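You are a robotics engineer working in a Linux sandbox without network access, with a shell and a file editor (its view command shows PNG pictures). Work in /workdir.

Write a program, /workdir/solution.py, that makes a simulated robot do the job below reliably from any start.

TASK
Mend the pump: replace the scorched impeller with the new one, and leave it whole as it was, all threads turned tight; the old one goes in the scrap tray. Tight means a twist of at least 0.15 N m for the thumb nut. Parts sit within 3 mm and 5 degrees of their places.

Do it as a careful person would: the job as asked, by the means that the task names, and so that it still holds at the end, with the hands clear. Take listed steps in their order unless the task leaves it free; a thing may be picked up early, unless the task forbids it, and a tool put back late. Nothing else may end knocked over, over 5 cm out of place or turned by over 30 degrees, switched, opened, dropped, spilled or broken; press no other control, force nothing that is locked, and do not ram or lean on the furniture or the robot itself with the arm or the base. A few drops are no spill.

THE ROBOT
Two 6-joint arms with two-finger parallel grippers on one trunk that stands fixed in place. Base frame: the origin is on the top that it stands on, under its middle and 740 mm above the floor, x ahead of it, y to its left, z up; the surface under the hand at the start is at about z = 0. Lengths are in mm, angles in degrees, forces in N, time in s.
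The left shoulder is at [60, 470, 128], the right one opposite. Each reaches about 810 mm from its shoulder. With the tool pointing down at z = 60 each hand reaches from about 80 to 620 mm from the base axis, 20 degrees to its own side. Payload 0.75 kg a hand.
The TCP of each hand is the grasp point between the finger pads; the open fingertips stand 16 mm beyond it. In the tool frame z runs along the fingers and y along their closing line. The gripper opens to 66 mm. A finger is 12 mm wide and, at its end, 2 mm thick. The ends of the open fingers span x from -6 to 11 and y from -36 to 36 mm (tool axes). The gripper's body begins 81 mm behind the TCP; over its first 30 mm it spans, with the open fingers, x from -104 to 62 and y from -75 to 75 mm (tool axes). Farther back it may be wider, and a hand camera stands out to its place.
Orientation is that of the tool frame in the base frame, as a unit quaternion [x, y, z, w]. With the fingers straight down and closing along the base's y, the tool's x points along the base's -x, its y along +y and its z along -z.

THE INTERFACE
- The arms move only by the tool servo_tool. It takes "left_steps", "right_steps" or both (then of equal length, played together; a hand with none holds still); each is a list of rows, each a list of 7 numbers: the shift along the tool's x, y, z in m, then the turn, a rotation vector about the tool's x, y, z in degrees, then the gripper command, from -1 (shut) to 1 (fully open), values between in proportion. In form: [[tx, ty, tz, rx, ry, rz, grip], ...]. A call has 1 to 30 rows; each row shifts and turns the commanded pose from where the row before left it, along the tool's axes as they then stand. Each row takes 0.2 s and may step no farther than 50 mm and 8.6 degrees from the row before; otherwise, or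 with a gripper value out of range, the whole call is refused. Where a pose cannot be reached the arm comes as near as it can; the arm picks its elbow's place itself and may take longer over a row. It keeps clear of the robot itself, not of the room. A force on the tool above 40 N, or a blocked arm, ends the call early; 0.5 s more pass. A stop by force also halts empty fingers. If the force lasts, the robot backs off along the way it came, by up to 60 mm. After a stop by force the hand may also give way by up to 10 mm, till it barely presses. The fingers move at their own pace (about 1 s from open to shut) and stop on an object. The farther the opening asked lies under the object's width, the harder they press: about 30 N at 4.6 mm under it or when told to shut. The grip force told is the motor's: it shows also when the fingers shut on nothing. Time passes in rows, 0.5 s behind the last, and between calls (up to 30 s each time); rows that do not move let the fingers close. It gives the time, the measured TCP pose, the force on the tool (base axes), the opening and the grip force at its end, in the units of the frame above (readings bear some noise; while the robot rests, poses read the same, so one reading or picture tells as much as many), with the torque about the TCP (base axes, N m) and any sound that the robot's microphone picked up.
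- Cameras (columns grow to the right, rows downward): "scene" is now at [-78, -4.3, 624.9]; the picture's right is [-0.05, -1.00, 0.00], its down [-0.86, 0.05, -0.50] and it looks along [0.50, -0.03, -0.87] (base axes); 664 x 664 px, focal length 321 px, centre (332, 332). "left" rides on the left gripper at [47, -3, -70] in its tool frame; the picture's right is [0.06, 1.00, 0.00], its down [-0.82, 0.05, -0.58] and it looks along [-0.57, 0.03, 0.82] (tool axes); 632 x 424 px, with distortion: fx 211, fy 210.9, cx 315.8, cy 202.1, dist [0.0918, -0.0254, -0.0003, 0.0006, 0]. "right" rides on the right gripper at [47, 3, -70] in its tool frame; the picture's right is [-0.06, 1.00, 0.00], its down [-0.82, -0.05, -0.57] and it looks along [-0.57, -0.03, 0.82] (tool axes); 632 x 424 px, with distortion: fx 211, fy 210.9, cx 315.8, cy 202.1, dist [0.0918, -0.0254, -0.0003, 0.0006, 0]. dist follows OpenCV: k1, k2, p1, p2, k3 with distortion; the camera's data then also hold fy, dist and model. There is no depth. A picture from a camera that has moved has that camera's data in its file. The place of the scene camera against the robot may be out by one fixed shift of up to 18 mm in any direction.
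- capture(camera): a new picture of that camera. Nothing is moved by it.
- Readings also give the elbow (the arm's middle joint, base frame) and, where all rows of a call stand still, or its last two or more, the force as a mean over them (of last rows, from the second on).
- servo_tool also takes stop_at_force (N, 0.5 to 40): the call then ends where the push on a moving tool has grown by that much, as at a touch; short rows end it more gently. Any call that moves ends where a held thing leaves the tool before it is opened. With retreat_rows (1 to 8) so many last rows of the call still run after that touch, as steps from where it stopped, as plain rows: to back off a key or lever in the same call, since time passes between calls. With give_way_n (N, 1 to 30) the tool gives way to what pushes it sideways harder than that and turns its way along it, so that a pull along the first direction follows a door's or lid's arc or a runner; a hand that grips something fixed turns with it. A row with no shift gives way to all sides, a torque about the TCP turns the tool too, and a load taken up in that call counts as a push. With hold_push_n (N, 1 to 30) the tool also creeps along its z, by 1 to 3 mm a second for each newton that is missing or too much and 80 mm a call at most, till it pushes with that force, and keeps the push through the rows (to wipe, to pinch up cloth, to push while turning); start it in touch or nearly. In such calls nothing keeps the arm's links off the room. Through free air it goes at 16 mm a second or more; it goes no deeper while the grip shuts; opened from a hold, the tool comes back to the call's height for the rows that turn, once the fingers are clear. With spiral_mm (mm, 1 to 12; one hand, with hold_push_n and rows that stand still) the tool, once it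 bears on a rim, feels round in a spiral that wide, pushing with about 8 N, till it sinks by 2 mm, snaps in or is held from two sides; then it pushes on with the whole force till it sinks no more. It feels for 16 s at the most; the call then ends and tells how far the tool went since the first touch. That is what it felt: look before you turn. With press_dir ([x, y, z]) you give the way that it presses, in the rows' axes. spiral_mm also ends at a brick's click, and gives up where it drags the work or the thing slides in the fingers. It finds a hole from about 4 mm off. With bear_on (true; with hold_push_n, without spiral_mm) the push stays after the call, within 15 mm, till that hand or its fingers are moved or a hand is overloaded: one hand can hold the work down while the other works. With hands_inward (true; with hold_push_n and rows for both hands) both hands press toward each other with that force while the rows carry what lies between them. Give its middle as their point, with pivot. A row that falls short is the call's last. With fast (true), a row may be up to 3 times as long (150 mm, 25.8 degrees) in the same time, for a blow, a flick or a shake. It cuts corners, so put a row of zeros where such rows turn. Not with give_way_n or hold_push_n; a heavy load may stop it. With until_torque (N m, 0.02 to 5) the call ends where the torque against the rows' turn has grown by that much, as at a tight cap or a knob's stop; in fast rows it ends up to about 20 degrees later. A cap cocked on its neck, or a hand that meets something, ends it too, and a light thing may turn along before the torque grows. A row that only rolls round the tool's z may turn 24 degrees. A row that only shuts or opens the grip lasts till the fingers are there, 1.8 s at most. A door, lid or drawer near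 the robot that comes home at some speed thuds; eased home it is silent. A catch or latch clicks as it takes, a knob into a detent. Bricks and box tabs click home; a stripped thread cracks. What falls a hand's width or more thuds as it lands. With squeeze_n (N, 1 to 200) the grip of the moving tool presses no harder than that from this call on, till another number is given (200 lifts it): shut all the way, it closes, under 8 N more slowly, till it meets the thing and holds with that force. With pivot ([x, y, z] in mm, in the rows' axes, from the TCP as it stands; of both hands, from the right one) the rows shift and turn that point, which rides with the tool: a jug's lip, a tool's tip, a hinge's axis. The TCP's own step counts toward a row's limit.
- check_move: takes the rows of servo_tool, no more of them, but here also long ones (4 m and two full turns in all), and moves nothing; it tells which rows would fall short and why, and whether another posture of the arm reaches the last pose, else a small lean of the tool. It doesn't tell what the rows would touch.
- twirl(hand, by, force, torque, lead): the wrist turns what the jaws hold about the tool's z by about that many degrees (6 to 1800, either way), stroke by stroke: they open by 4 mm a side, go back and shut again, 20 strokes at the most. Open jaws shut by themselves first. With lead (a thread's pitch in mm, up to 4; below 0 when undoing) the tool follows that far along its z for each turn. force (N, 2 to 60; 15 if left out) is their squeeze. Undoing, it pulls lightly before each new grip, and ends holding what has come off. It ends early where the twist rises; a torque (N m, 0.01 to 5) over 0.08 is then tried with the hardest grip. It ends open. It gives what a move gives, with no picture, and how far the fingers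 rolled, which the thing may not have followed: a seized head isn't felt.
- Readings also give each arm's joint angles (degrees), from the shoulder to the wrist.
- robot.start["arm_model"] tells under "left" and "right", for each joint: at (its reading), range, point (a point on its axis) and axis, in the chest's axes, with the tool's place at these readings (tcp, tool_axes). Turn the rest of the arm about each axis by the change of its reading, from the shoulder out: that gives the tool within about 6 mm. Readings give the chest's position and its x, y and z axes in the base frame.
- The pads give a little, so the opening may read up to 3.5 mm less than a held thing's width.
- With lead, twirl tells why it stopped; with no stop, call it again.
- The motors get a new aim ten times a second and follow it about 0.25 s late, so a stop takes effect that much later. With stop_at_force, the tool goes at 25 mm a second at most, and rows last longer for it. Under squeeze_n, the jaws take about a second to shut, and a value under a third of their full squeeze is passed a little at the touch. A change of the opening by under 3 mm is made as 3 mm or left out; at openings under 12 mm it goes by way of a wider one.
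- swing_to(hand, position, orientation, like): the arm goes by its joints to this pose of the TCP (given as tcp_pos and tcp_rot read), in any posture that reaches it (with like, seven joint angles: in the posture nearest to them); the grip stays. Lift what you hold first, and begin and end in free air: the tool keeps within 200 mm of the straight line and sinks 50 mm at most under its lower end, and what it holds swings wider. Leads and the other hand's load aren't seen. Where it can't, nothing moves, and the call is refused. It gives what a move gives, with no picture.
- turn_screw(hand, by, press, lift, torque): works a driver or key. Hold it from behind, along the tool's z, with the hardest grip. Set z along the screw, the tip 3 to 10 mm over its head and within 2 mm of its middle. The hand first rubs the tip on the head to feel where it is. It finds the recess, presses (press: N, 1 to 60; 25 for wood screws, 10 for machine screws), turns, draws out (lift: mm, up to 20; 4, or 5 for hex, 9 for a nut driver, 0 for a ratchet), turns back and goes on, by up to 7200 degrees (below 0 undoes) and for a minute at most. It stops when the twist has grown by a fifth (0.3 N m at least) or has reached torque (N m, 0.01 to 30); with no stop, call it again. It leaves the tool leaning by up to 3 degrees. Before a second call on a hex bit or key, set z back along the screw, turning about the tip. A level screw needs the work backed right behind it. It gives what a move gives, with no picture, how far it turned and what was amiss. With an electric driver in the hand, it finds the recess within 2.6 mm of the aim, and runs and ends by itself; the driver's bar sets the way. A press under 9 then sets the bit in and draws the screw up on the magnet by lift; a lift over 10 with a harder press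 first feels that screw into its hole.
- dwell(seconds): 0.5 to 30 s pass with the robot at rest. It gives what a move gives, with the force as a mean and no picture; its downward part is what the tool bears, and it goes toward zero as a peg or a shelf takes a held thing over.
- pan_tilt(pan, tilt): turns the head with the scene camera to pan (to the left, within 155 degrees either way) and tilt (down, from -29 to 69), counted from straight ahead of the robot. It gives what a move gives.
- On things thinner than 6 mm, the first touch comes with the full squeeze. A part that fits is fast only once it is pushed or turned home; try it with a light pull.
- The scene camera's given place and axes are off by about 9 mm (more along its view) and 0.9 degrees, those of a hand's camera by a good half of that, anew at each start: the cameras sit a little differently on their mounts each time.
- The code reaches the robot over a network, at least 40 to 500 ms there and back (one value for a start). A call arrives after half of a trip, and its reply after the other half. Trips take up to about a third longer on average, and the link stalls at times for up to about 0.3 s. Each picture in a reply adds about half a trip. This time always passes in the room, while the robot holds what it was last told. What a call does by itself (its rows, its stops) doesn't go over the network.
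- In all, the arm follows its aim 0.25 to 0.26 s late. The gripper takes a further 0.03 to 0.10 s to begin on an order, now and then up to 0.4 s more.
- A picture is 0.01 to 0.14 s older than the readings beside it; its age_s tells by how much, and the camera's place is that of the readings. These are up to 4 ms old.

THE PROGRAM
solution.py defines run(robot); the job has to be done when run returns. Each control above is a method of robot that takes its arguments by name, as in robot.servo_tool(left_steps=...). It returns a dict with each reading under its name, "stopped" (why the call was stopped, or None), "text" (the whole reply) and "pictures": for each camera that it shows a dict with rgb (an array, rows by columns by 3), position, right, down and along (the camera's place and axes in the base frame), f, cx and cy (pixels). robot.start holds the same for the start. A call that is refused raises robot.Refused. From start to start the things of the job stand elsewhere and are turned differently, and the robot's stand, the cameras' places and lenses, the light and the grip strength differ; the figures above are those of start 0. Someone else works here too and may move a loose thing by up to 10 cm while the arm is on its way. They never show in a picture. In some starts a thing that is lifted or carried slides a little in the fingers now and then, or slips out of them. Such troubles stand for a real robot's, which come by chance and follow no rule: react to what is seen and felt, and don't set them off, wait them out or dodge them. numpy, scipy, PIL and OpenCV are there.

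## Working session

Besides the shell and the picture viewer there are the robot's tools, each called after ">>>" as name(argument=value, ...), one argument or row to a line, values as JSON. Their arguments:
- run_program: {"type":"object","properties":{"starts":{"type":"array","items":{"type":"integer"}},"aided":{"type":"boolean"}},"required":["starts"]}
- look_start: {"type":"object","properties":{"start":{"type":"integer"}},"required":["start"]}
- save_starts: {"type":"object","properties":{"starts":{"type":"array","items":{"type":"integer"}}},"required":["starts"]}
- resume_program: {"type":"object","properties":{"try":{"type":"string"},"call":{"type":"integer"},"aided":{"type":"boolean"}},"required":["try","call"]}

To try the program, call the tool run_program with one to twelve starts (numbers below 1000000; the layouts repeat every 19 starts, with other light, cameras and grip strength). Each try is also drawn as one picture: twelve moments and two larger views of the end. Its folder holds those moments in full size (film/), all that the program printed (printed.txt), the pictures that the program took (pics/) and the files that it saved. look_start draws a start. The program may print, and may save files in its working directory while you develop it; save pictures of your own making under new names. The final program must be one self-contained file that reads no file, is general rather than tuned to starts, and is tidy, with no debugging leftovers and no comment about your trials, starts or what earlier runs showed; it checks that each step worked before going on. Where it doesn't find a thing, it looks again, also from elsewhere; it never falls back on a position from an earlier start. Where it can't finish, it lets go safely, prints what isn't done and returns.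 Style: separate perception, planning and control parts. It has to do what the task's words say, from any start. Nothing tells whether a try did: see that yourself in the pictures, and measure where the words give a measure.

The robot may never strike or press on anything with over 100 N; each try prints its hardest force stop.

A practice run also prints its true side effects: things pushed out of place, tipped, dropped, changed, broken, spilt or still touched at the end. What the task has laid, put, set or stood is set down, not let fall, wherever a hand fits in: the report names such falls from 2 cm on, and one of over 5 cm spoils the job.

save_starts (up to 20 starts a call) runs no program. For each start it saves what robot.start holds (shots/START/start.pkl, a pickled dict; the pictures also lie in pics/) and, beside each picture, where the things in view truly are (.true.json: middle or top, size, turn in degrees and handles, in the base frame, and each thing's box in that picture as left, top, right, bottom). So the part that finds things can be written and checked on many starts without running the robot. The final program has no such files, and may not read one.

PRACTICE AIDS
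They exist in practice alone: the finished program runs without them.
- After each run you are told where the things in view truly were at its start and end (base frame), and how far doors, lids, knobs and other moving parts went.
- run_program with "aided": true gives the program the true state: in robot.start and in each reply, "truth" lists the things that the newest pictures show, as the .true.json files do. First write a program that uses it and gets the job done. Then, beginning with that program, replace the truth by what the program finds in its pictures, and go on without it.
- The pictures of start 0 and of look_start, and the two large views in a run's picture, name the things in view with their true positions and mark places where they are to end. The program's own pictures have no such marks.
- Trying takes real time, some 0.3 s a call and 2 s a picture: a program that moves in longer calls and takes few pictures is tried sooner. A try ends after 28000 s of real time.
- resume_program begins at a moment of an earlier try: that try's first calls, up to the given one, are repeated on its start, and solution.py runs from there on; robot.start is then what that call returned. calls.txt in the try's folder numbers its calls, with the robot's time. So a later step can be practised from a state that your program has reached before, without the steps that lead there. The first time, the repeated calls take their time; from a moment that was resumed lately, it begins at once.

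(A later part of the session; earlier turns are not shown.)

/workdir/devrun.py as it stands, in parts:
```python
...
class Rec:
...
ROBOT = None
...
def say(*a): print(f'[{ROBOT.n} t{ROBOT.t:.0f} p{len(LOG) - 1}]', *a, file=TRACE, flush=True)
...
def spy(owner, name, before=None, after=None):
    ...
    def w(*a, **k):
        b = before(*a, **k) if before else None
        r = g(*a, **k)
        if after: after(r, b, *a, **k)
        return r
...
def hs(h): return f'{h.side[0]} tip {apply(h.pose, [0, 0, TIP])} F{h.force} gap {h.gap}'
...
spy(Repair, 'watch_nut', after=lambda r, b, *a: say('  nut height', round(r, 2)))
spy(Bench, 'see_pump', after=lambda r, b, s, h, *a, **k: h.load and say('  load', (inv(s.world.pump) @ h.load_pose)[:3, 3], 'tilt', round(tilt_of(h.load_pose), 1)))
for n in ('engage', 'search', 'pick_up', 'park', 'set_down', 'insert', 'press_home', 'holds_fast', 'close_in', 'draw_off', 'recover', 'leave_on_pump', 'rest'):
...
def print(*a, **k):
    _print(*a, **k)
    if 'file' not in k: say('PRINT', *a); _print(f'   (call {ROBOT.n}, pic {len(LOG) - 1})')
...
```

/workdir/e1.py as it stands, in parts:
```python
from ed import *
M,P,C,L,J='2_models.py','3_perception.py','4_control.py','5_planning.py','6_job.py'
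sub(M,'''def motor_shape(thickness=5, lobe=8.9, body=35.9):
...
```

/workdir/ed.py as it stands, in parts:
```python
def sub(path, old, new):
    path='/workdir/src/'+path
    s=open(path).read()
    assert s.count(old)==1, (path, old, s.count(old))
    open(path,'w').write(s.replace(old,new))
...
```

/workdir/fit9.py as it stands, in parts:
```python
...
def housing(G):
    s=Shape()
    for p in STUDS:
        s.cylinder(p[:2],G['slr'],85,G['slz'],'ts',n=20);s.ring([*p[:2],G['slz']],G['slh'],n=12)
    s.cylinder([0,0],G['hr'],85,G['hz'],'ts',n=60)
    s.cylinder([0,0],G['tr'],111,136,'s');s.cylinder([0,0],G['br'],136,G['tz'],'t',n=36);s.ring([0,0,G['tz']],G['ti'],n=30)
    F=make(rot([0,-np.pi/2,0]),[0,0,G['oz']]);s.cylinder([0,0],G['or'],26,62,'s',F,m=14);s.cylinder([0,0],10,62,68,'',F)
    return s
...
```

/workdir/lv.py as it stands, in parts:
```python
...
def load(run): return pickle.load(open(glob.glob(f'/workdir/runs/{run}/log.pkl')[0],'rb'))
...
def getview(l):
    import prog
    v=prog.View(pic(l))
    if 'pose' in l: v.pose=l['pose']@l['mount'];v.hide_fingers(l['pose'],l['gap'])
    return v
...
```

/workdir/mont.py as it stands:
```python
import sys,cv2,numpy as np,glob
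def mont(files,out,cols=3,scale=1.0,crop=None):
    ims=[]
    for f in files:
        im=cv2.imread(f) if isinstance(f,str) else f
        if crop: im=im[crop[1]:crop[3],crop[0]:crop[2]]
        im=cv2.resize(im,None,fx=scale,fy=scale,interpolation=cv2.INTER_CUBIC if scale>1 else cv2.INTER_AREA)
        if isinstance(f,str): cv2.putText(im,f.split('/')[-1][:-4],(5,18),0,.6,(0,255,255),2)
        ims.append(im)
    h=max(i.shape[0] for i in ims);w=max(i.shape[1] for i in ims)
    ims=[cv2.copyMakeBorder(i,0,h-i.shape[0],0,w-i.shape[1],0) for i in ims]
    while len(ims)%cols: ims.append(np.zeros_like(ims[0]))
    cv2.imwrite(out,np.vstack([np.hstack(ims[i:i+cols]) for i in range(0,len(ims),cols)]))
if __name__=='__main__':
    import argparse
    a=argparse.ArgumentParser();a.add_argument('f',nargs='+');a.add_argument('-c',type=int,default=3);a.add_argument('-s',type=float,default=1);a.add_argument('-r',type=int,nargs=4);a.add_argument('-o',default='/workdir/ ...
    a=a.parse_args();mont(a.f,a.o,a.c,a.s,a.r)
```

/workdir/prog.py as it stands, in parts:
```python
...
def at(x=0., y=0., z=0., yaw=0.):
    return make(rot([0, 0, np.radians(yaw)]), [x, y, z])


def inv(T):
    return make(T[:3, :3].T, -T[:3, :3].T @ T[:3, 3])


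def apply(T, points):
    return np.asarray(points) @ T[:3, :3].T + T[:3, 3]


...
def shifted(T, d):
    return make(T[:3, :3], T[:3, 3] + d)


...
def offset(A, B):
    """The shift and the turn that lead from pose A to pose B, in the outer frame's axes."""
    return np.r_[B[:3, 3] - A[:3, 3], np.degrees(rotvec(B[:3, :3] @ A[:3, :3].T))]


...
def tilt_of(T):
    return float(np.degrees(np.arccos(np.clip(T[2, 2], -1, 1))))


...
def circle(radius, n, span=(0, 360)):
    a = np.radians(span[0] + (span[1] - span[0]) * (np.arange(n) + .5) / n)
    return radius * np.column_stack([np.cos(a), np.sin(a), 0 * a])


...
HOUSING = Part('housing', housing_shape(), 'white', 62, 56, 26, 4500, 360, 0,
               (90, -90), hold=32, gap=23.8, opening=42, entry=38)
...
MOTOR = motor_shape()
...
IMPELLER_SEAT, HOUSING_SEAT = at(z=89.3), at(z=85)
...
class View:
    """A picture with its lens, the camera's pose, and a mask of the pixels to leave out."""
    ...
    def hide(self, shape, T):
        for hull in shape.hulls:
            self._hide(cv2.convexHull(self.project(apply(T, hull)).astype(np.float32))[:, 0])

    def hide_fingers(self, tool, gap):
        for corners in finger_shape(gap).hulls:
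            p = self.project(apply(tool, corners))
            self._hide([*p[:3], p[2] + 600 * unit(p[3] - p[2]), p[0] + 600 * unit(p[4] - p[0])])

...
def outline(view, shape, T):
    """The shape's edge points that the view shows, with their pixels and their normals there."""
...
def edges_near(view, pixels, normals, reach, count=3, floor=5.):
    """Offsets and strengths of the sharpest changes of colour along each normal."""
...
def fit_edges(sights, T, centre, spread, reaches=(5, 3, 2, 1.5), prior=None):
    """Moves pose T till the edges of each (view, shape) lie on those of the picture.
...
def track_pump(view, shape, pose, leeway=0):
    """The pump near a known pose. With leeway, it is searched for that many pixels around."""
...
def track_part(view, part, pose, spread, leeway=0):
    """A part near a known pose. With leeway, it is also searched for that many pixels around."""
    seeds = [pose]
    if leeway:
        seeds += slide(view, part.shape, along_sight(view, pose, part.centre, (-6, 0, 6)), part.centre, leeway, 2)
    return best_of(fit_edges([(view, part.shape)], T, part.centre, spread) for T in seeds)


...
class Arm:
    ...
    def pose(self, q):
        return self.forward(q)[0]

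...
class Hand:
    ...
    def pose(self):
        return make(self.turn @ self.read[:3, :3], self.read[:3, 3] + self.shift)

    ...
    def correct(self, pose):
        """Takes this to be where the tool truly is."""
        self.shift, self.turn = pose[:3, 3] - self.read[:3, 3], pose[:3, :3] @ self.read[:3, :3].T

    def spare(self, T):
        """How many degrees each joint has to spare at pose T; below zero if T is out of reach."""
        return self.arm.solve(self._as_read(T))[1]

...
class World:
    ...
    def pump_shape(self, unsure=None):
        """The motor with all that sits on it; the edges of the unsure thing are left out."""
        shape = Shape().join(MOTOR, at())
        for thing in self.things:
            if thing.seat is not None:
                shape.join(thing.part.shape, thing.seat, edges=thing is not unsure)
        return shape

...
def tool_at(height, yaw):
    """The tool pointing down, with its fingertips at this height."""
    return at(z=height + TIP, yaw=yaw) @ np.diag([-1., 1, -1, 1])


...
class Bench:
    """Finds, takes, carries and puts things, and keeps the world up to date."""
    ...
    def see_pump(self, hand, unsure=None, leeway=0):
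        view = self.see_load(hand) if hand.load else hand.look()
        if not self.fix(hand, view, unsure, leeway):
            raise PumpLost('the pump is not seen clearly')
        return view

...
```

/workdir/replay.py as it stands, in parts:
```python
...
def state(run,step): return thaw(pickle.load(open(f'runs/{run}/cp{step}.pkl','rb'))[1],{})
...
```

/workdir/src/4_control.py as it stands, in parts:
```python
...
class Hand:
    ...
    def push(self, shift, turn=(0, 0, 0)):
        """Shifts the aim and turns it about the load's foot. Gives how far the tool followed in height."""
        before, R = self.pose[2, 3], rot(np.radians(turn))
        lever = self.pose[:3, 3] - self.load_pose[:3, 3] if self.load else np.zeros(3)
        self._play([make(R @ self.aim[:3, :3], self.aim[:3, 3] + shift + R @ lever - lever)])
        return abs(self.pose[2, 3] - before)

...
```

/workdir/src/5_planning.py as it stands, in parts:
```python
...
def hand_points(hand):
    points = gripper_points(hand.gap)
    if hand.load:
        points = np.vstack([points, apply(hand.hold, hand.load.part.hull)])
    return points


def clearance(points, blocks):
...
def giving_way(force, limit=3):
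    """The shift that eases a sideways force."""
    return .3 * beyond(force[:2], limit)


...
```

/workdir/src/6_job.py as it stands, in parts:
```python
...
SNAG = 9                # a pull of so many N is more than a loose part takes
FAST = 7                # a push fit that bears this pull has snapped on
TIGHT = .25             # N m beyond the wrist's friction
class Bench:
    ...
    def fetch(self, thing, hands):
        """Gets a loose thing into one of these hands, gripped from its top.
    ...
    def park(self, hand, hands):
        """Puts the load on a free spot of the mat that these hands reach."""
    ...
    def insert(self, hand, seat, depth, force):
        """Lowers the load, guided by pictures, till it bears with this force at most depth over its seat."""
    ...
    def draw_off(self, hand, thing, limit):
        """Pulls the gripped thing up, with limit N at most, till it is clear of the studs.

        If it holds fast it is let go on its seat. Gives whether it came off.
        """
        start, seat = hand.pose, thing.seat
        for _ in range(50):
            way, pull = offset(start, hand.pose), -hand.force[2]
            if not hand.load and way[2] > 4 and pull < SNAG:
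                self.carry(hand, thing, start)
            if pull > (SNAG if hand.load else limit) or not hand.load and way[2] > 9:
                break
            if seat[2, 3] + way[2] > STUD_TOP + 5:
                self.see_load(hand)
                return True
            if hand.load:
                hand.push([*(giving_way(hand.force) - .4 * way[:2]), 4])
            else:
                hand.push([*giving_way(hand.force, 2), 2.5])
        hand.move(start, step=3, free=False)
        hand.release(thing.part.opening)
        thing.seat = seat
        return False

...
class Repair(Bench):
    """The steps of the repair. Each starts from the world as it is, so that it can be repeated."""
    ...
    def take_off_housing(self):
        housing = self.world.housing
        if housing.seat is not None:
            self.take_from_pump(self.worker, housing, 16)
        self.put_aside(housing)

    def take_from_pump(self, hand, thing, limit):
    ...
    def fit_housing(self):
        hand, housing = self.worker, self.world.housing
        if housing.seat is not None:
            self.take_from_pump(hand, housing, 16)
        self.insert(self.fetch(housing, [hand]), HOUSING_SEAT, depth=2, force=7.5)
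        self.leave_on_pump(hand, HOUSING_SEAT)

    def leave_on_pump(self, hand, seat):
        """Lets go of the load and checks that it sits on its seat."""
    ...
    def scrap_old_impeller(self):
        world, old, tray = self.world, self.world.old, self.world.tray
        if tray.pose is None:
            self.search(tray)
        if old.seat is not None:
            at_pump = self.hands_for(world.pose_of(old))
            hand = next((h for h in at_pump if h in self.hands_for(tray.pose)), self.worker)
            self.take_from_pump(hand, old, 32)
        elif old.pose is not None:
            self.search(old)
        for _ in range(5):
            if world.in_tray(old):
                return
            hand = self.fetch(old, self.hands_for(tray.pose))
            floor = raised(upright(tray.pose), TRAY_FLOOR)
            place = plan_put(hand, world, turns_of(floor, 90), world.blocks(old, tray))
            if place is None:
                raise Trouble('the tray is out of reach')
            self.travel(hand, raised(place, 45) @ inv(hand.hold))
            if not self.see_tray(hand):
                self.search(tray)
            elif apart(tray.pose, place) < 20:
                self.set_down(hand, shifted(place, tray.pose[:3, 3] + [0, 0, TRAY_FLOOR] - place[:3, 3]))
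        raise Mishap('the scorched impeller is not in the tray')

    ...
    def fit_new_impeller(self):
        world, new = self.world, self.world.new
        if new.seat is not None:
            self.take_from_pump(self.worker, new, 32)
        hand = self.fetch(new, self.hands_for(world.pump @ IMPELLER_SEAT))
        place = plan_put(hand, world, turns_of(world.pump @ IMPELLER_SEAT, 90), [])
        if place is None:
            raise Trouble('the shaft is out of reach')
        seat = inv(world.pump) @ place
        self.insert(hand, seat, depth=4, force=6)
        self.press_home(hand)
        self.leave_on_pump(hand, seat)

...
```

```bash
cd /workdir; cat replay2.py; python replay2.py 022_start36 023_start46
```

```text
from replay import *
import cv2
from mont import mont
ims=[]
for run in sys.argv[1:]:
    L=lv.load(run);b=state(run,7);h=b.worker;w=b.world
    idx=[i for i,l in enumerate(L) if 'fit_housing>insert' in l['where']][:9]
    h.load=w.housing;w.housing.pose=None;print(run,h.side)
    for k,i in enumerate(idx):
        l=L[i];h.q=l['q'];h.read=h.arm.pose(h.q);h.gap=l['gap']
        if k==0: h.correct(l['pose']);h.hold=l['hold']
        def look(l=l):
            v=View(lv.pic(l));v.pose=h.pose@h.mount;v.hide_fingers(h.pose,h.gap);return v
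        h.look=look
        v=b.see_pump(h,leeway=40 if k==0 else 0)
        t={x['name']:x for x in l['truth']};m=t.get('pump motor');hs=t['pump housing']
        M=at(*m['centre'][:2],0,m['yaw']+90)
        true=apply(inv(M),hs['centre'])+[.7,0,0]
        est=apply(inv(w.pump)@h.load_pose,[-6.2,0,28.1])
        print(i,round(est[2]-28.1),est-true,'turn',np.degrees(rotvec(h.turn)),'shift',h.shift)
        if k in (1,6):
            _,p,n=outline(v,w.pump_shape(),w.pump);o,st=edges_near(v,p,n,1.5);hit=abs(o).min(1)<.8
            im=np.clip((v.image[:,:,::-1]/255)**.5*255,0,255).astype(np.uint8)[0:220,170:470];im=cv2.resize(im,None,fx=3,fy=3,interpolation=cv2.INTER_CUBIC)
            for q,g in zip(p,hit): q=(q-[170,0]+.5)*3-.5;cv2.circle(im,(int(q[0]*16),int(q[1]*16)),20,(0,255,0) if g else (0,0,255),-1,cv2.LINE_AA,4)
            ims.append(im)
mont(ims,'v/a.png',2)
022_start36 left
145 138 [ 1.4 -0.4 -1.8] turn [-1.2 -0.2  0.1] shift [1.6 0.1 0.4]
146 144 [ 2.1 -0.9 -1.8] turn [-1.1  0.1  0.2] shift [2.6 0.2 0.9]
147 133 [ 2.8 -1.4 -2.1] turn [-1.1  0.2  0.1] shift [3.  0.1 1.1]
148 130 [ 3.  -1.  -1.7] turn [-1.1  0.4  0.1] shift [ 3.5 -0.1  0.8]
149 127 [ 2.7 -1.1 -1.5] turn [-1.1  0.4  0.1] shift [ 3.3 -0.2  0.9]
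150 125 [ 3.6 -1.3 -1.8] turn [-1.1  0.4  0.2] shift [ 3.4 -0.3  0.3]
151 122 [ 3.  -1.2 -2.1] turn [-1.2  0.3  0.3] shift [ 3.  -0.1  1. ]
152 122 [ 2.6 -0.9 -1.9] turn [-1.3  0.2  0.4] shift [2.7 0.1 1.2]
153 122 [ 2.5 -1.  -1.9] turn [-1.3  0.2  0.3] shift [2.6 0.1 1.4]
023_start46 left
117 143 [ 1.   0.1 -0.7] turn [ 3.3 -2.6 -2.5] shift [ 2.3  0.5 -3.6]
118 143 [ 1.4  0.2 -1.2] turn [ 3.3 -2.6 -2.4] shift [ 2.7  1.2 -4. ]
119 132 [ 1.5 -0.4 -1.1] turn [ 3.5 -2.4 -2.6] shift [ 3.1  0.7 -4.4]
120 129 [ 3.1 -0.6 -1.9] turn [ 3.7 -2.  -2.6] shift [ 4.2  0.2 -5. ]
121 126 [ 2.8 -1.1 -2. ] turn [ 3.7 -2.  -2.7] shift [ 4.4  0.1 -4.7]
122 122 [ 2.8 -1.  -2. ] turn [ 3.9 -1.8 -2.8] shift [ 4.8 -0.1 -5.2]
123 121 [ 3.1 -0.8 -1.4] turn [ 3.8 -1.8 -2.8] shift [ 4.7 -0.1 -4.6]
124 120 [ 2.8 -1.3 -1.6] turn [ 3.8 -1.9 -2.9] shift [ 4.6  0.1 -4.6]
125 121 [ 3.4 -1.  -1.3] turn [ 3.7 -2.  -2.7] shift [ 4.7  0.3 -4.7]
```

View /workdir/v/a.png

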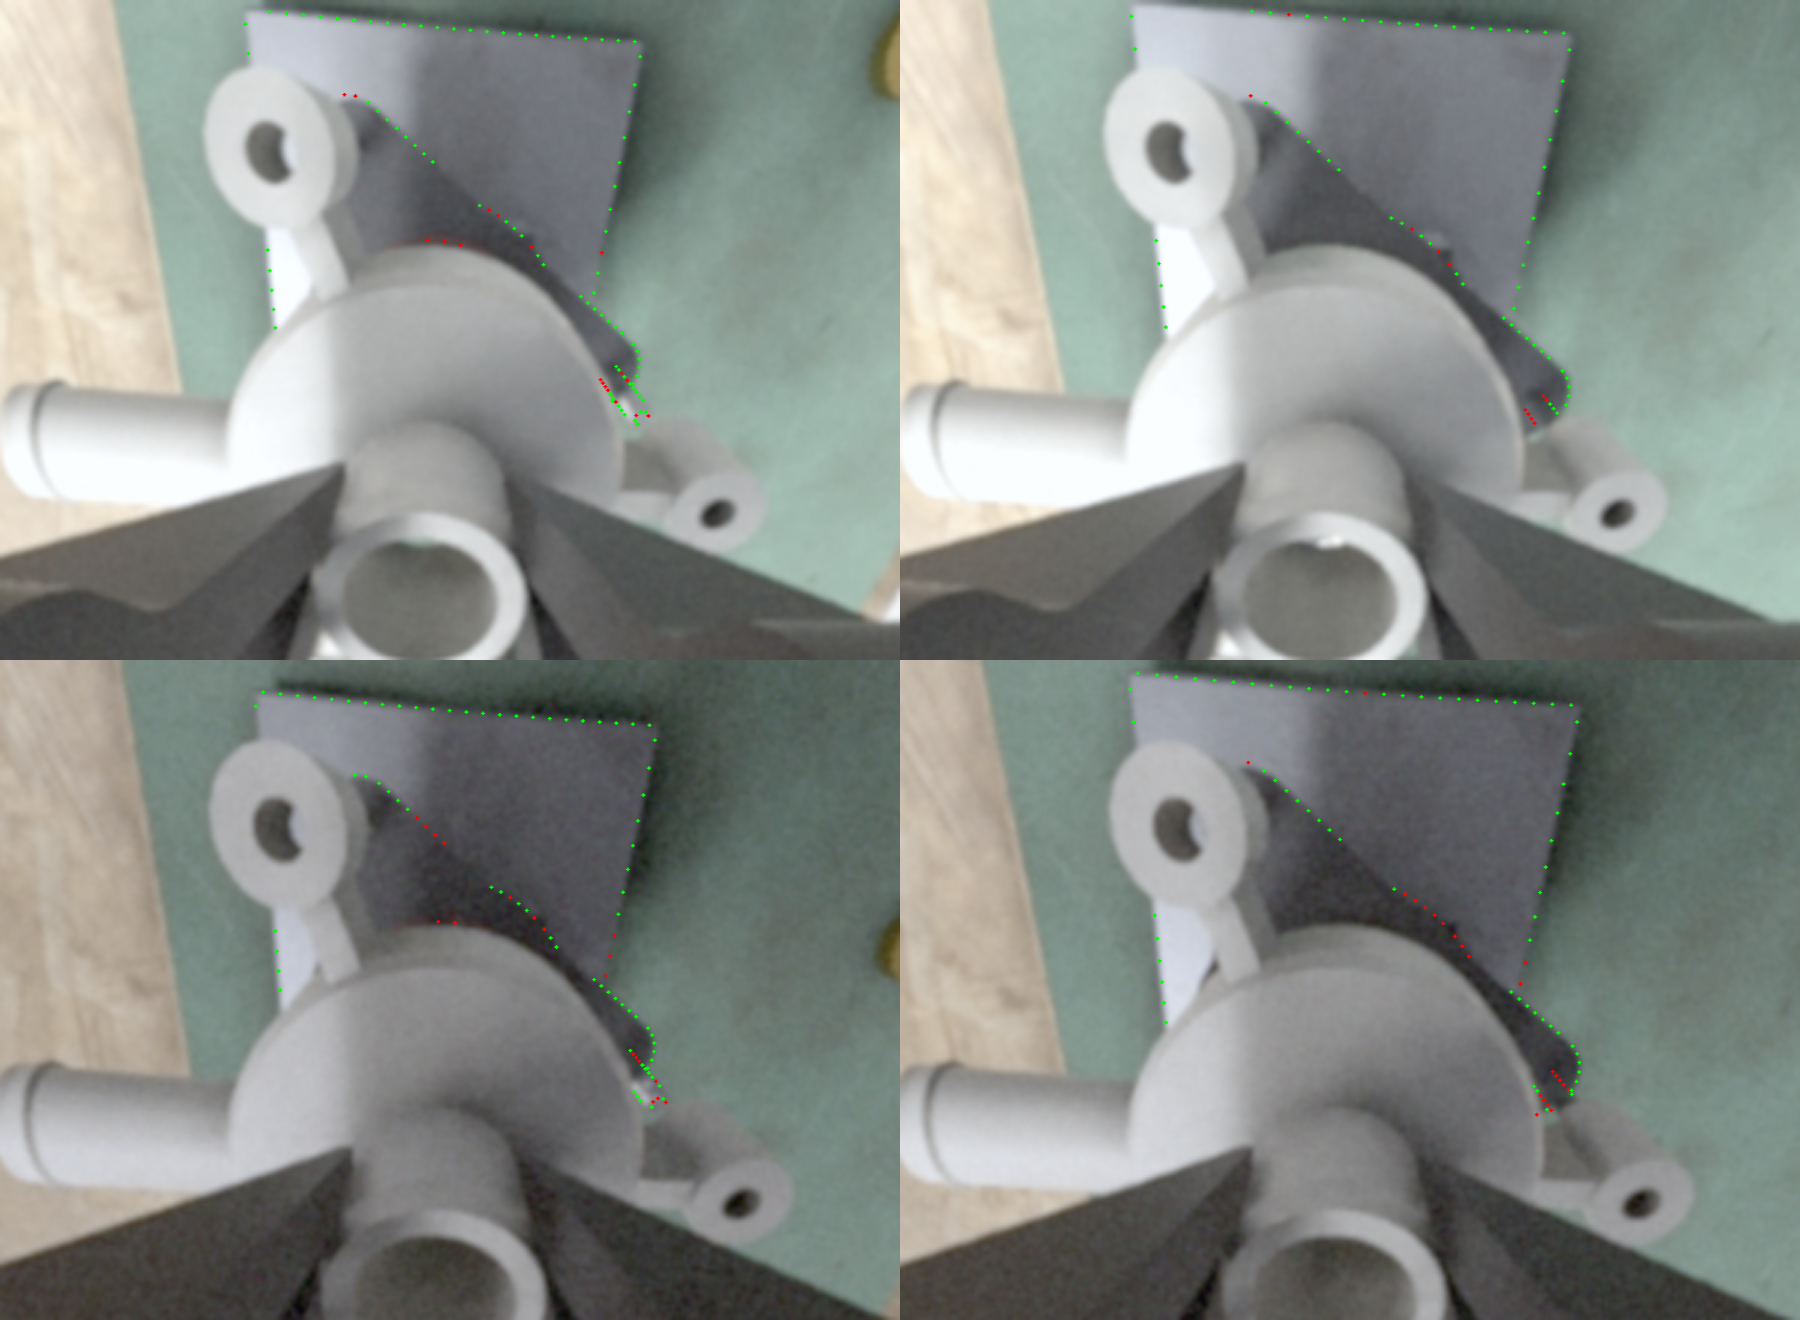

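```bash
cd /workdir; cat > t27.py <<'E'
from replay import *
import cv2
from mont import mont
ims=[]
for run in sys.argv[1:]:
    L=lv.load(run);b=state(run,7);h=b.worker;w=b.world
    idx=[i for i,l in enumerate(L) if 'fit_housing>insert' in l['where']]
    l=L[idx[-1]];v=lv.getview(l)
    f=track_part(v,HOUSING,l['pose']@l['hold'],(2,3,3,3));v.hide(HOUSING.shape,f.pose)
    M=f.pose@inv(HOUSING_SEAT)
    g=track_pump(v,MOTOR,w.pump)
    for _ in range(5): g=track_pump(v,MOTOR,g.pose)
    print(run,h.side,'housing rel fitted motor',offset(g.pose@HOUSING_SEAT,f.pose),g.share,g.count)
    for T in (M,g.pose):
        _,p,n=outline(v,MOTOR,T);o,st=edges_near(v,p,n,1.5);hit=abs(o).min(1)<.8
        im=np.clip((v.image[:,:,::-1]/255)**.5*255,0,255).astype(np.uint8)[0:200,200:470];im=cv2.resize(im,None,fx=3.4,fy=3.4,interpolation=cv2.INTER_CUBIC)
        for q,k in zip(p,hit): q=(q-[200,0]+.5)*3.4-.5;cv2.circle(im,(int(q[0]*16),int(q[1]*16)),20,(0,255,0) if k else (0,0,255),-1,cv2.LINE_AA,4)
        ims.append(im)
mont(ims[:4],'v/a.png',2)
E
python t27.py 022_start36 023_start46 022_start33 023_start51 023_start53 023_start45 023_start49 023_start41 023_start44 022_start28
```

```text
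022_start36 left housing rel fitted motor [-0.5  0.4 -0.3 -0.5 -0.1  0.2] 0.8636363636363636 57
023_start46 left housing rel fitted motor [ 0.1 -0.3 -0.2 -0.3 -0.1  0. ] 0.9014084507042254 64
022_start33 left housing rel fitted motor [-0.  -0.6 -0.3 -0.2 -0.  -0.1] 0.9508196721311475 58
023_start51 left housing rel fitted motor [-0.3 -0.4 -0.4 -0.4 -0.   0.1] 0.864406779661017 51
023_start53 right housing rel fitted motor [ 0.7  0.5  0.6  0.2 -0.2 -0. ] 0.8433734939759037 70
023_start45 left housing rel fitted motor [ 0.1 -0.6 -0.4  0.2 -0.  -0.1] 0.7582417582417582 69
023_start49 left housing rel fitted motor [ 0.1 -0.7 -0.  -0.  -0.3 -0.1] 0.9682539682539683 61
023_start41 right housing rel fitted motor [ 0.5  0.3 -0.2 -0.4 -0.   0. ] 0.9272727272727272 51
023_start44 right housing rel fitted motor [ 0.6  0.7  0.6 -0.1  0.  -0. ] 0.8983050847457628 53
022_start28 left housing rel fitted motor [ 0.2 -0.7 -0.2 -0.1  0.1  0. ] 0.9384615384615385 61
```

View /workdir/v/a.png

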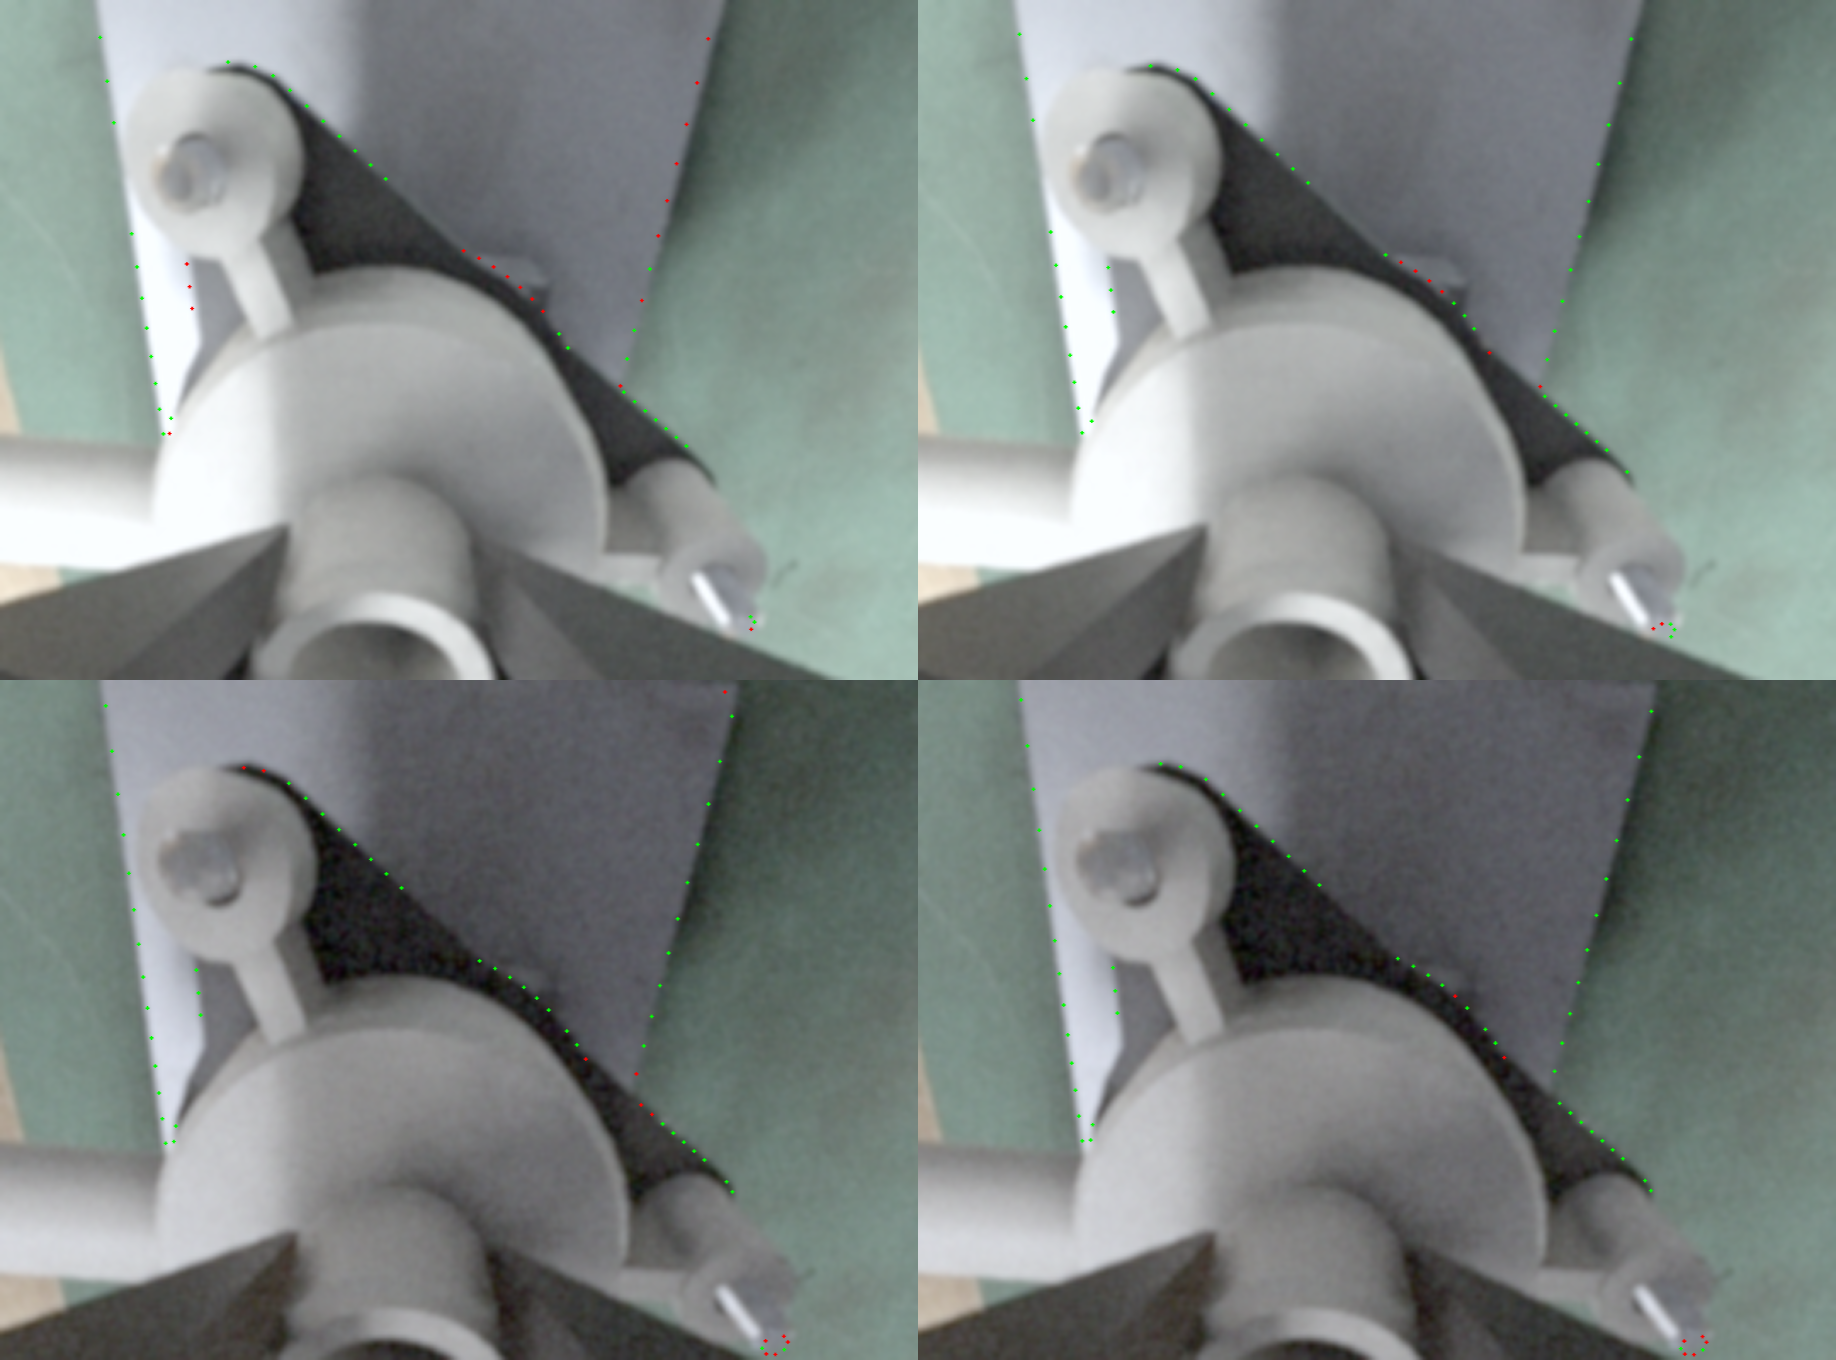

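```bash
cd /workdir; cat > t28.py <<'E'
from replay import *
import cv2
from mont import mont
ims=[]
for run,K in (('022_start36',4),('023_start46',4)):
    L=lv.load(run);b=state(run,7);h=b.worker;w=b.world
    idx=[i for i,l in enumerate(L) if 'fit_housing>insert' in l['where']][:K+1]
    h.load=w.housing;w.housing.pose=None
    for k,i in enumerate(idx):
        l=L[i];h.q=l['q'];h.read=h.arm.pose(h.q);h.gap=l['gap']
        if k==0: h.correct(l['pose']);h.hold=l['hold']
        def look(l=l):
            v=View(lv.pic(l));v.pose=h.pose@h.mount;v.hide_fingers(h.pose,h.gap);return v
        h.look=look
        v=b.see_pump(h,leeway=40 if k==0 else 0)
        t={x['name']:x for x in l['truth']};m=t.get('pump motor');hs=t['pump housing']
        true=apply(inv(at(*m['centre'][:2],0,m['yaw']+90)),hs['centre'])+[.7,0,0]
        est=apply(inv(w.pump)@h.load_pose,[-6.2,0,28.1])
        print(m['centre'],m['tilt'],hs['centre'],hs['tilt'],hs['yaw'],est,offset(w.pump,h.load_pose)[3:])
    T=shifted(w.pump,est-true);g=fit_edges([(v,w.pump_shape())],T,np.array([0,0,150.]),(.3,.3,3,3),(6,4,3,2,1.5))
    print(g.share,g.count,offset(T,g.pose))
    for T in (w.pump,g.pose):
        _,p,n=outline(v,w.pump_shape(),T);o,st=edges_near(v,p,n,1.5);hit=abs(o).min(1)<.8
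        print(hit.sum(),len(hit),np.sqrt((abs(o).min(1)[hit]**2).mean()).round(2))
        im=np.clip((v.image[:,:,::-1]/255)**.5*255,0,255).astype(np.uint8)[0:180,230:430];im=cv2.resize(im,None,fx=4.4,fy=4.4,interpolation=cv2.INTER_CUBIC)
        for q,k in zip(p,hit): q=(q-[230,0]+.5)*4.4-.5;cv2.circle(im,(int(q[0]*16),int(q[1]*16)),24,(0,255,0) if k else (0,0,255),-1,cv2.LINE_AA,4)
        ims.append(im)
mont(ims[:4],'v/a.png',2)
E
python t28.py
```

```text
[280.0, 20.0, 67.0] 0 [274.0, 21.0, 168.0] 1 -89.0 [ -3.9   0.7 166.2] [1.2 0.1 0.2]
[280.0, 20.0, 67.0] 0 [271.0, 21.0, 174.0] 1 -89.0 [ -6.2   0.3 172.2] [-0.1 -0.3  0.2]
[280.0, 20.0, 67.0] 0 [270.0, 22.0, 163.0] 1 -89.0 [ -6.4   0.8 160.9] [-0.   0.  -0.1]
[280.0, 20.0, 67.0] 0 [270.0, 22.0, 160.0] 1 -89.0 [ -6.3   1.2 158.3] [ 0.1  0.3 -0.2]
[280.0, 20.0, 67.0] 0 [270.0, 22.0, 157.0] 1 -89.0 [ -6.5   1.1 155.5] [-0.   0.2 -0.2]
0.8352941176470589 71 [-3.3  1.3  0.   0.6  1.2 -0.2]
67 85 0.29
68 85 0.37
[279.0, 20.0, 67.0] 0 [272.0, 18.0, 172.0] 1 -89.0 [ -5.3  -1.9 171.3] [0.6 0.5 0.6]
[279.0, 20.0, 67.0] 0 [271.0, 20.0, 172.0] 0 -90.0 [ -5.9   0.2 170.8] [0.4 0.3 0.1]
[279.0, 20.0, 67.0] 0 [272.0, 21.0, 161.0] 1 -90.0 [ -4.8   0.6 159.9] [0.7 0.2 0.1]
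[279.0, 20.0, 67.0] 0 [271.0, 21.0, 159.0] 1 -90.0 [ -4.2   0.4 157.1] [0.9 0.6 0.1]
[279.0, 20.0, 67.0] 0 [270.0, 21.0, 156.0] 1 -90.0 [ -5.5  -0.1 154. ] [ 1.   0.7 -0.1]
0.7093023255813954 61 [-3.6  1.2  0.1  0.5  1.3 -0.3]
73 86 0.34
62 86 0.33
```

View /workdir/v/a.png

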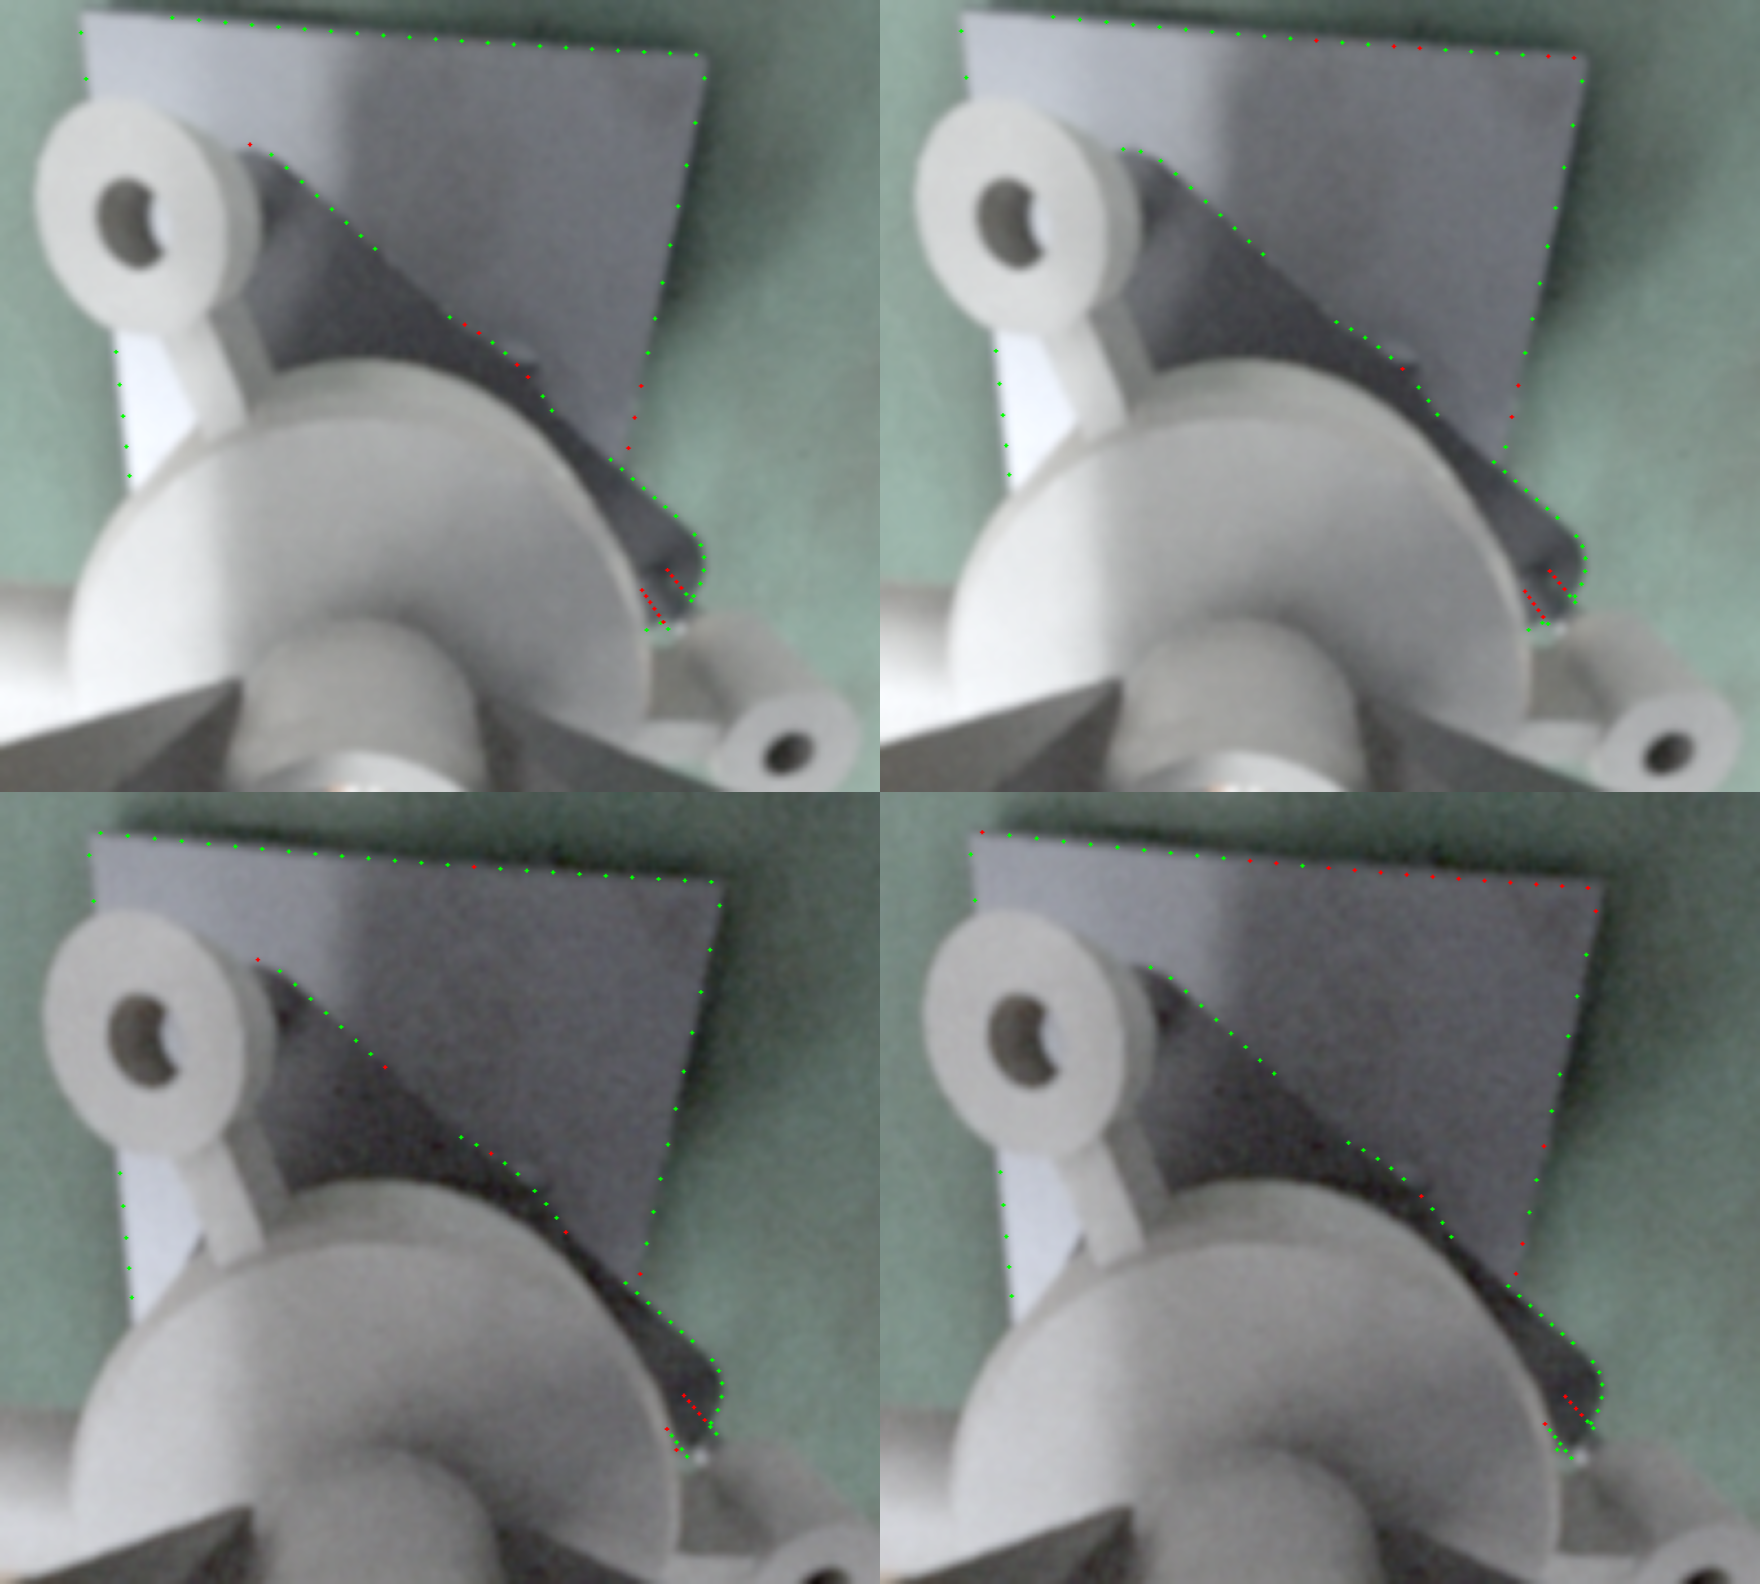

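```bash
cd /workdir; cat > t29.py <<'E'
from prog import *
import pickle
class R: pass
r=R();r.start=pickle.load(open('shots/0/start.pkl','rb'));b=Bench(r)
print(np.degrees(b.hands[0].arm.limits).round())
for y,h in ((20,0),(-30,1),(-80,1),(-130,1)):
    hand=b.hands[h]
    print(y,hand.side,[(yaw,int(hand.spare(at(279,y,85)@tool_at(32,yaw))[5])) for yaw in (0,90,122,180,-122,-90)])
E
python t29.py; grep -h -A12 "===== 7" runs/023_start46/trace.txt | cut -c1-170 | head -5;  for r in runs/02[23]*; do awk '/===== 7/,/===== 8/' $r/trace.txt | awk '/INSERT/,0' | grep -m1 follow | sed 's/.*follow/'${r:5}'/' | cut -c1-150; done
```

```text
[[-175.  175.]
 [-104.   70.]
 [   2.  178.]
 [-175.  175.]
 [-105.  126.]
 [-175.  175.]]
20 left [(0, 111), (90, 21), (122, 0), (180, 58), (-122, 117), (-90, 148)]
-30 right [(0, 111), (90, 148), (122, 116), (180, 58), (-122, 0), (-90, 21)]
-80 right [(0, 114), (90, 145), (122, 113), (180, 55), (-122, -2), (-90, 24)]
-130 right [(0, 117), (90, 142), (122, 110), (180, 52), (-122, -4), (-90, 27)]
[385 t656 p110] ===== 7 put the housing back p housing [387.0, 169.0, 39.0] y-61.0 t0;  impeller [278.0, 20.0, 98.0] y-180.0 t0; thumb nut [433.0, 42.0, 18.0] y-174.0 t0;
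[385 t656 p110] PICK_UP
[385 t656 p110] ENGAGE
[385 t656 p110] REST
[386 t658 p110]   roll 1 (0, 42) True twist -0.02 l tip [275.49  17.76 136.13] F[ 1.6 -2.  -1.2] gap 41.9
022_start22 13 r tip [ 279.58 -128.04  175.74] F[-1.9 -3.8 -2.6] gap 24.0 err [ 0.32  0.1  -1.5 ] j [ 58.   8.  86.  -1.  85. -30.]
022_start23 15 l tip [275.42  22.   180.19] F[-0.8  4.2 -2.8] gap 24.0 err [-0.73  0.97  2.54] j [ 63.  28.  57.   3.  95. -24.]
022_start27 13 l tip [273.    18.84 175.52] F[-1.5  4.2 -2.3] gap 23.9 err [-0.64  0.41 -1.54] j [ 63.  27.  58.   4.  94. -23.]
022_start28 11 l tip [276.11  16.87 173.26] F[-2.   4.7 -1.5] gap 24.0 err [ 0.13 -0.61 -3.95] j [ 65.  29.  55.   1.  94. -22.]
022_start29 12 r tip [278.8  -36.45 175.01] F[-2.9 -5.  -2.9] gap 23.9 err [-1.26  0.49 -2.5 ] j [ 62.  29.  55.   3.  98. -29.]
022_start33 13 l tip [278.41  21.31 174.94] F[-2.7  5.  -3.8] gap 23.8 err [-2.89 -2.02 -2.22] j [ 65.  31.  52.  -2.  98. -26.]
022_start36 15 l tip [283.4   29.04 173.19] F[-2.3  4.9 -2.9] gap 23.9 err [ 0.94  0.79 -3.15] j [ 63.  30.  54.  -0.  97. -26.]
022_start37 13 l tip [278.81  18.11 176.65] F[-2.1  4.2 -3.5] gap 23.9 err [-0.59  0.62 -0.85] j [ 65.  29.  54.  -1.  95. -22.]
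023_start40 13 r tip [ 279.1  -131.97  174.46] F[-2.1 -2.9 -2.6] gap 24.1 err [ 0.49 -0.32 -3.04] j [ 57.   9.  86.   1.  86. -32.]
023_start41 13 r tip [ 278.44 -128.67  176.3 ] F[1.4 3.9 0.4] gap 23.9 err [-0.98 -0.23  1.6 ] j [ 58.   8.  87.  -1.  84. 150.]
023_start44 13 r tip [ 275.67 -123.16  176.64] F[-2.  -3.2 -2.1] gap 24.0 err [-0.4  -1.06 -0.47] j [ 59.   8.  87.  -1.  83. -28.]
023_start45 13 l tip [273.91  16.2  174.1 ] F[-2.3  4.8 -3.4] gap 24.0 err [ 0.07  0.69 -3.41] j [ 64.  30.  53.   3.  96. -21.]
023_start46 13 l tip [274.14  19.29 175.92] F[-2.7  5.3 -3.3] gap 23.9 err [ 0.17 -0.48 -1.39] j [ 63.  30.  54.   4.  96. -24.]
023_start49 12 l tip [276.67  19.58 176.69] F[-3.   5.5 -2.9] gap 24.0 err [-0.08 -0.27 -0.95] j [ 64.  31.  53.   2.  97. -23.]
023_start51 12 l tip [277.85  13.77 175.74] F[-1.7  4.7 -2.3] gap 23.8 err [ 2.23 -0.5  -2.07] j [ 65.  30.  53.  -0.  95. -25.]
023_start53 12 r tip [276.5  -27.06 176.79] F[-3.5 -6.  -1.9] gap 23.8 err [-0.54  0.17 -0.33] j [ 64.  28.  57.  -1.  95. -24.]
```

```bash
cd /workdir; cat > e2.py <<'E'
from ed import *
M,P,C,L,J='2_models.py','3_perception.py','4_control.py','5_planning.py','6_job.py'
sub(J,'''        If it holds fast it is let go on its seat. Gives whether it came off.
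''','''        A pull that nears the motor's weight is ended with a tug, so that the motor stays behind.
        If the thing holds fast it is let go on its seat. Gives whether it came off.
''')
sub(J,'''            if hand.load:
                hand.push([*(giving_way(hand.force) - .4 * way[:2]), 4])
            else:
                hand.push([*giving_way(hand.force, 2), 2.5])
''','''            if hand.load:
                hand.push([*(giving_way(hand.force) - .4 * way[:2]), 4])
            else:
                hand.push([*-.4 * way[:2], 2.5 if pull < HEAVY else 20])
''')
sub(J,'''FAST = 7 ''','''HEAVY = 16              # a little more than this pull lifts the motor
FAST = 7 ''')
sub(J,"self.take_from_pump(self.worker, housing, 16)","self.take_from_pump(self.worker, housing, HEAVY)")
sub(J,"self.take_from_pump(hand, housing, 16)","self.take_from_pump(hand, housing, HEAVY)")
sub(J,"self.take_from_pump(hand, old, 32)","self.take_from_pump(hand, old, 2 * HEAVY)")
sub(J,"self.take_from_pump(self.worker, new, 32)","self.take_from_pump(self.worker, new, 2 * HEAVY)")
E
python e2.py; python - <<'E'
s=open('/workdir/devrun.py').read()
old=[l for l in s.split('\n') if l.startswith("spy(Bench, 'see_pump'")][0]
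new='''def load_err(s, h):
    T = [t for t in ROBOT.truth or [] if 'centre' in t]; m = [t for t in T if t['name'] == 'pump motor']; c = [t for t in T if h.load.part.name in t['name']]
    if not m or not c: return ''
    est = apply(inv(s.world.pump) @ h.load_pose, [-6.2, 0, 28.1] if h.load.part is HOUSING else [0, 0, h.load.part.height / 2])
    true = [apply(inv(at(*m[0]['centre'][:2], 0, m[0]['yaw'] + 90)), t['centre']) + [.7, 0, 0] for t in c]
    return 'err ' + str(min((est - t for t in true), key=np.linalg.norm).round(1))
spy(Bench, 'see_pump', after=lambda r, b, s, h, *a, **k: h.load and say('  load', (inv(s.world.pump) @ h.load_pose)[:3, 3], 'tilt', round(tilt_of(h.load_pose), 1), load_err(s, h)))'''
open('/workdir/devrun.py','w').write(s.replace(old,new))
E
cat > xh.py <<'E'
RESUME, LAST, TRIES, LEAVE = ('023_start46', 7), 8, 2, False
def xh(self):
    self.world.clutter = np.array([[274., 170]])
    hand, housing = self.worker, self.world.housing
    for yaw in (0, -122 * hand.outward, -90 * hand.outward):
        object.__setattr__(HOUSING, 'grips', (yaw,)); say('PRINT yaw', yaw)
        if housing.seat is not None: self.take_from_pump(hand, housing, 16); self.park(hand, [hand])
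        self.insert(self.fetch(housing, [hand]), HOUSING_SEAT, depth=2, force=7.5)
        self.leave_on_pump(hand, HOUSING_SEAT)
Repair.fit_housing = xh
E
./mk.sh devrun.py xh.py
```

```text
(no output)
```

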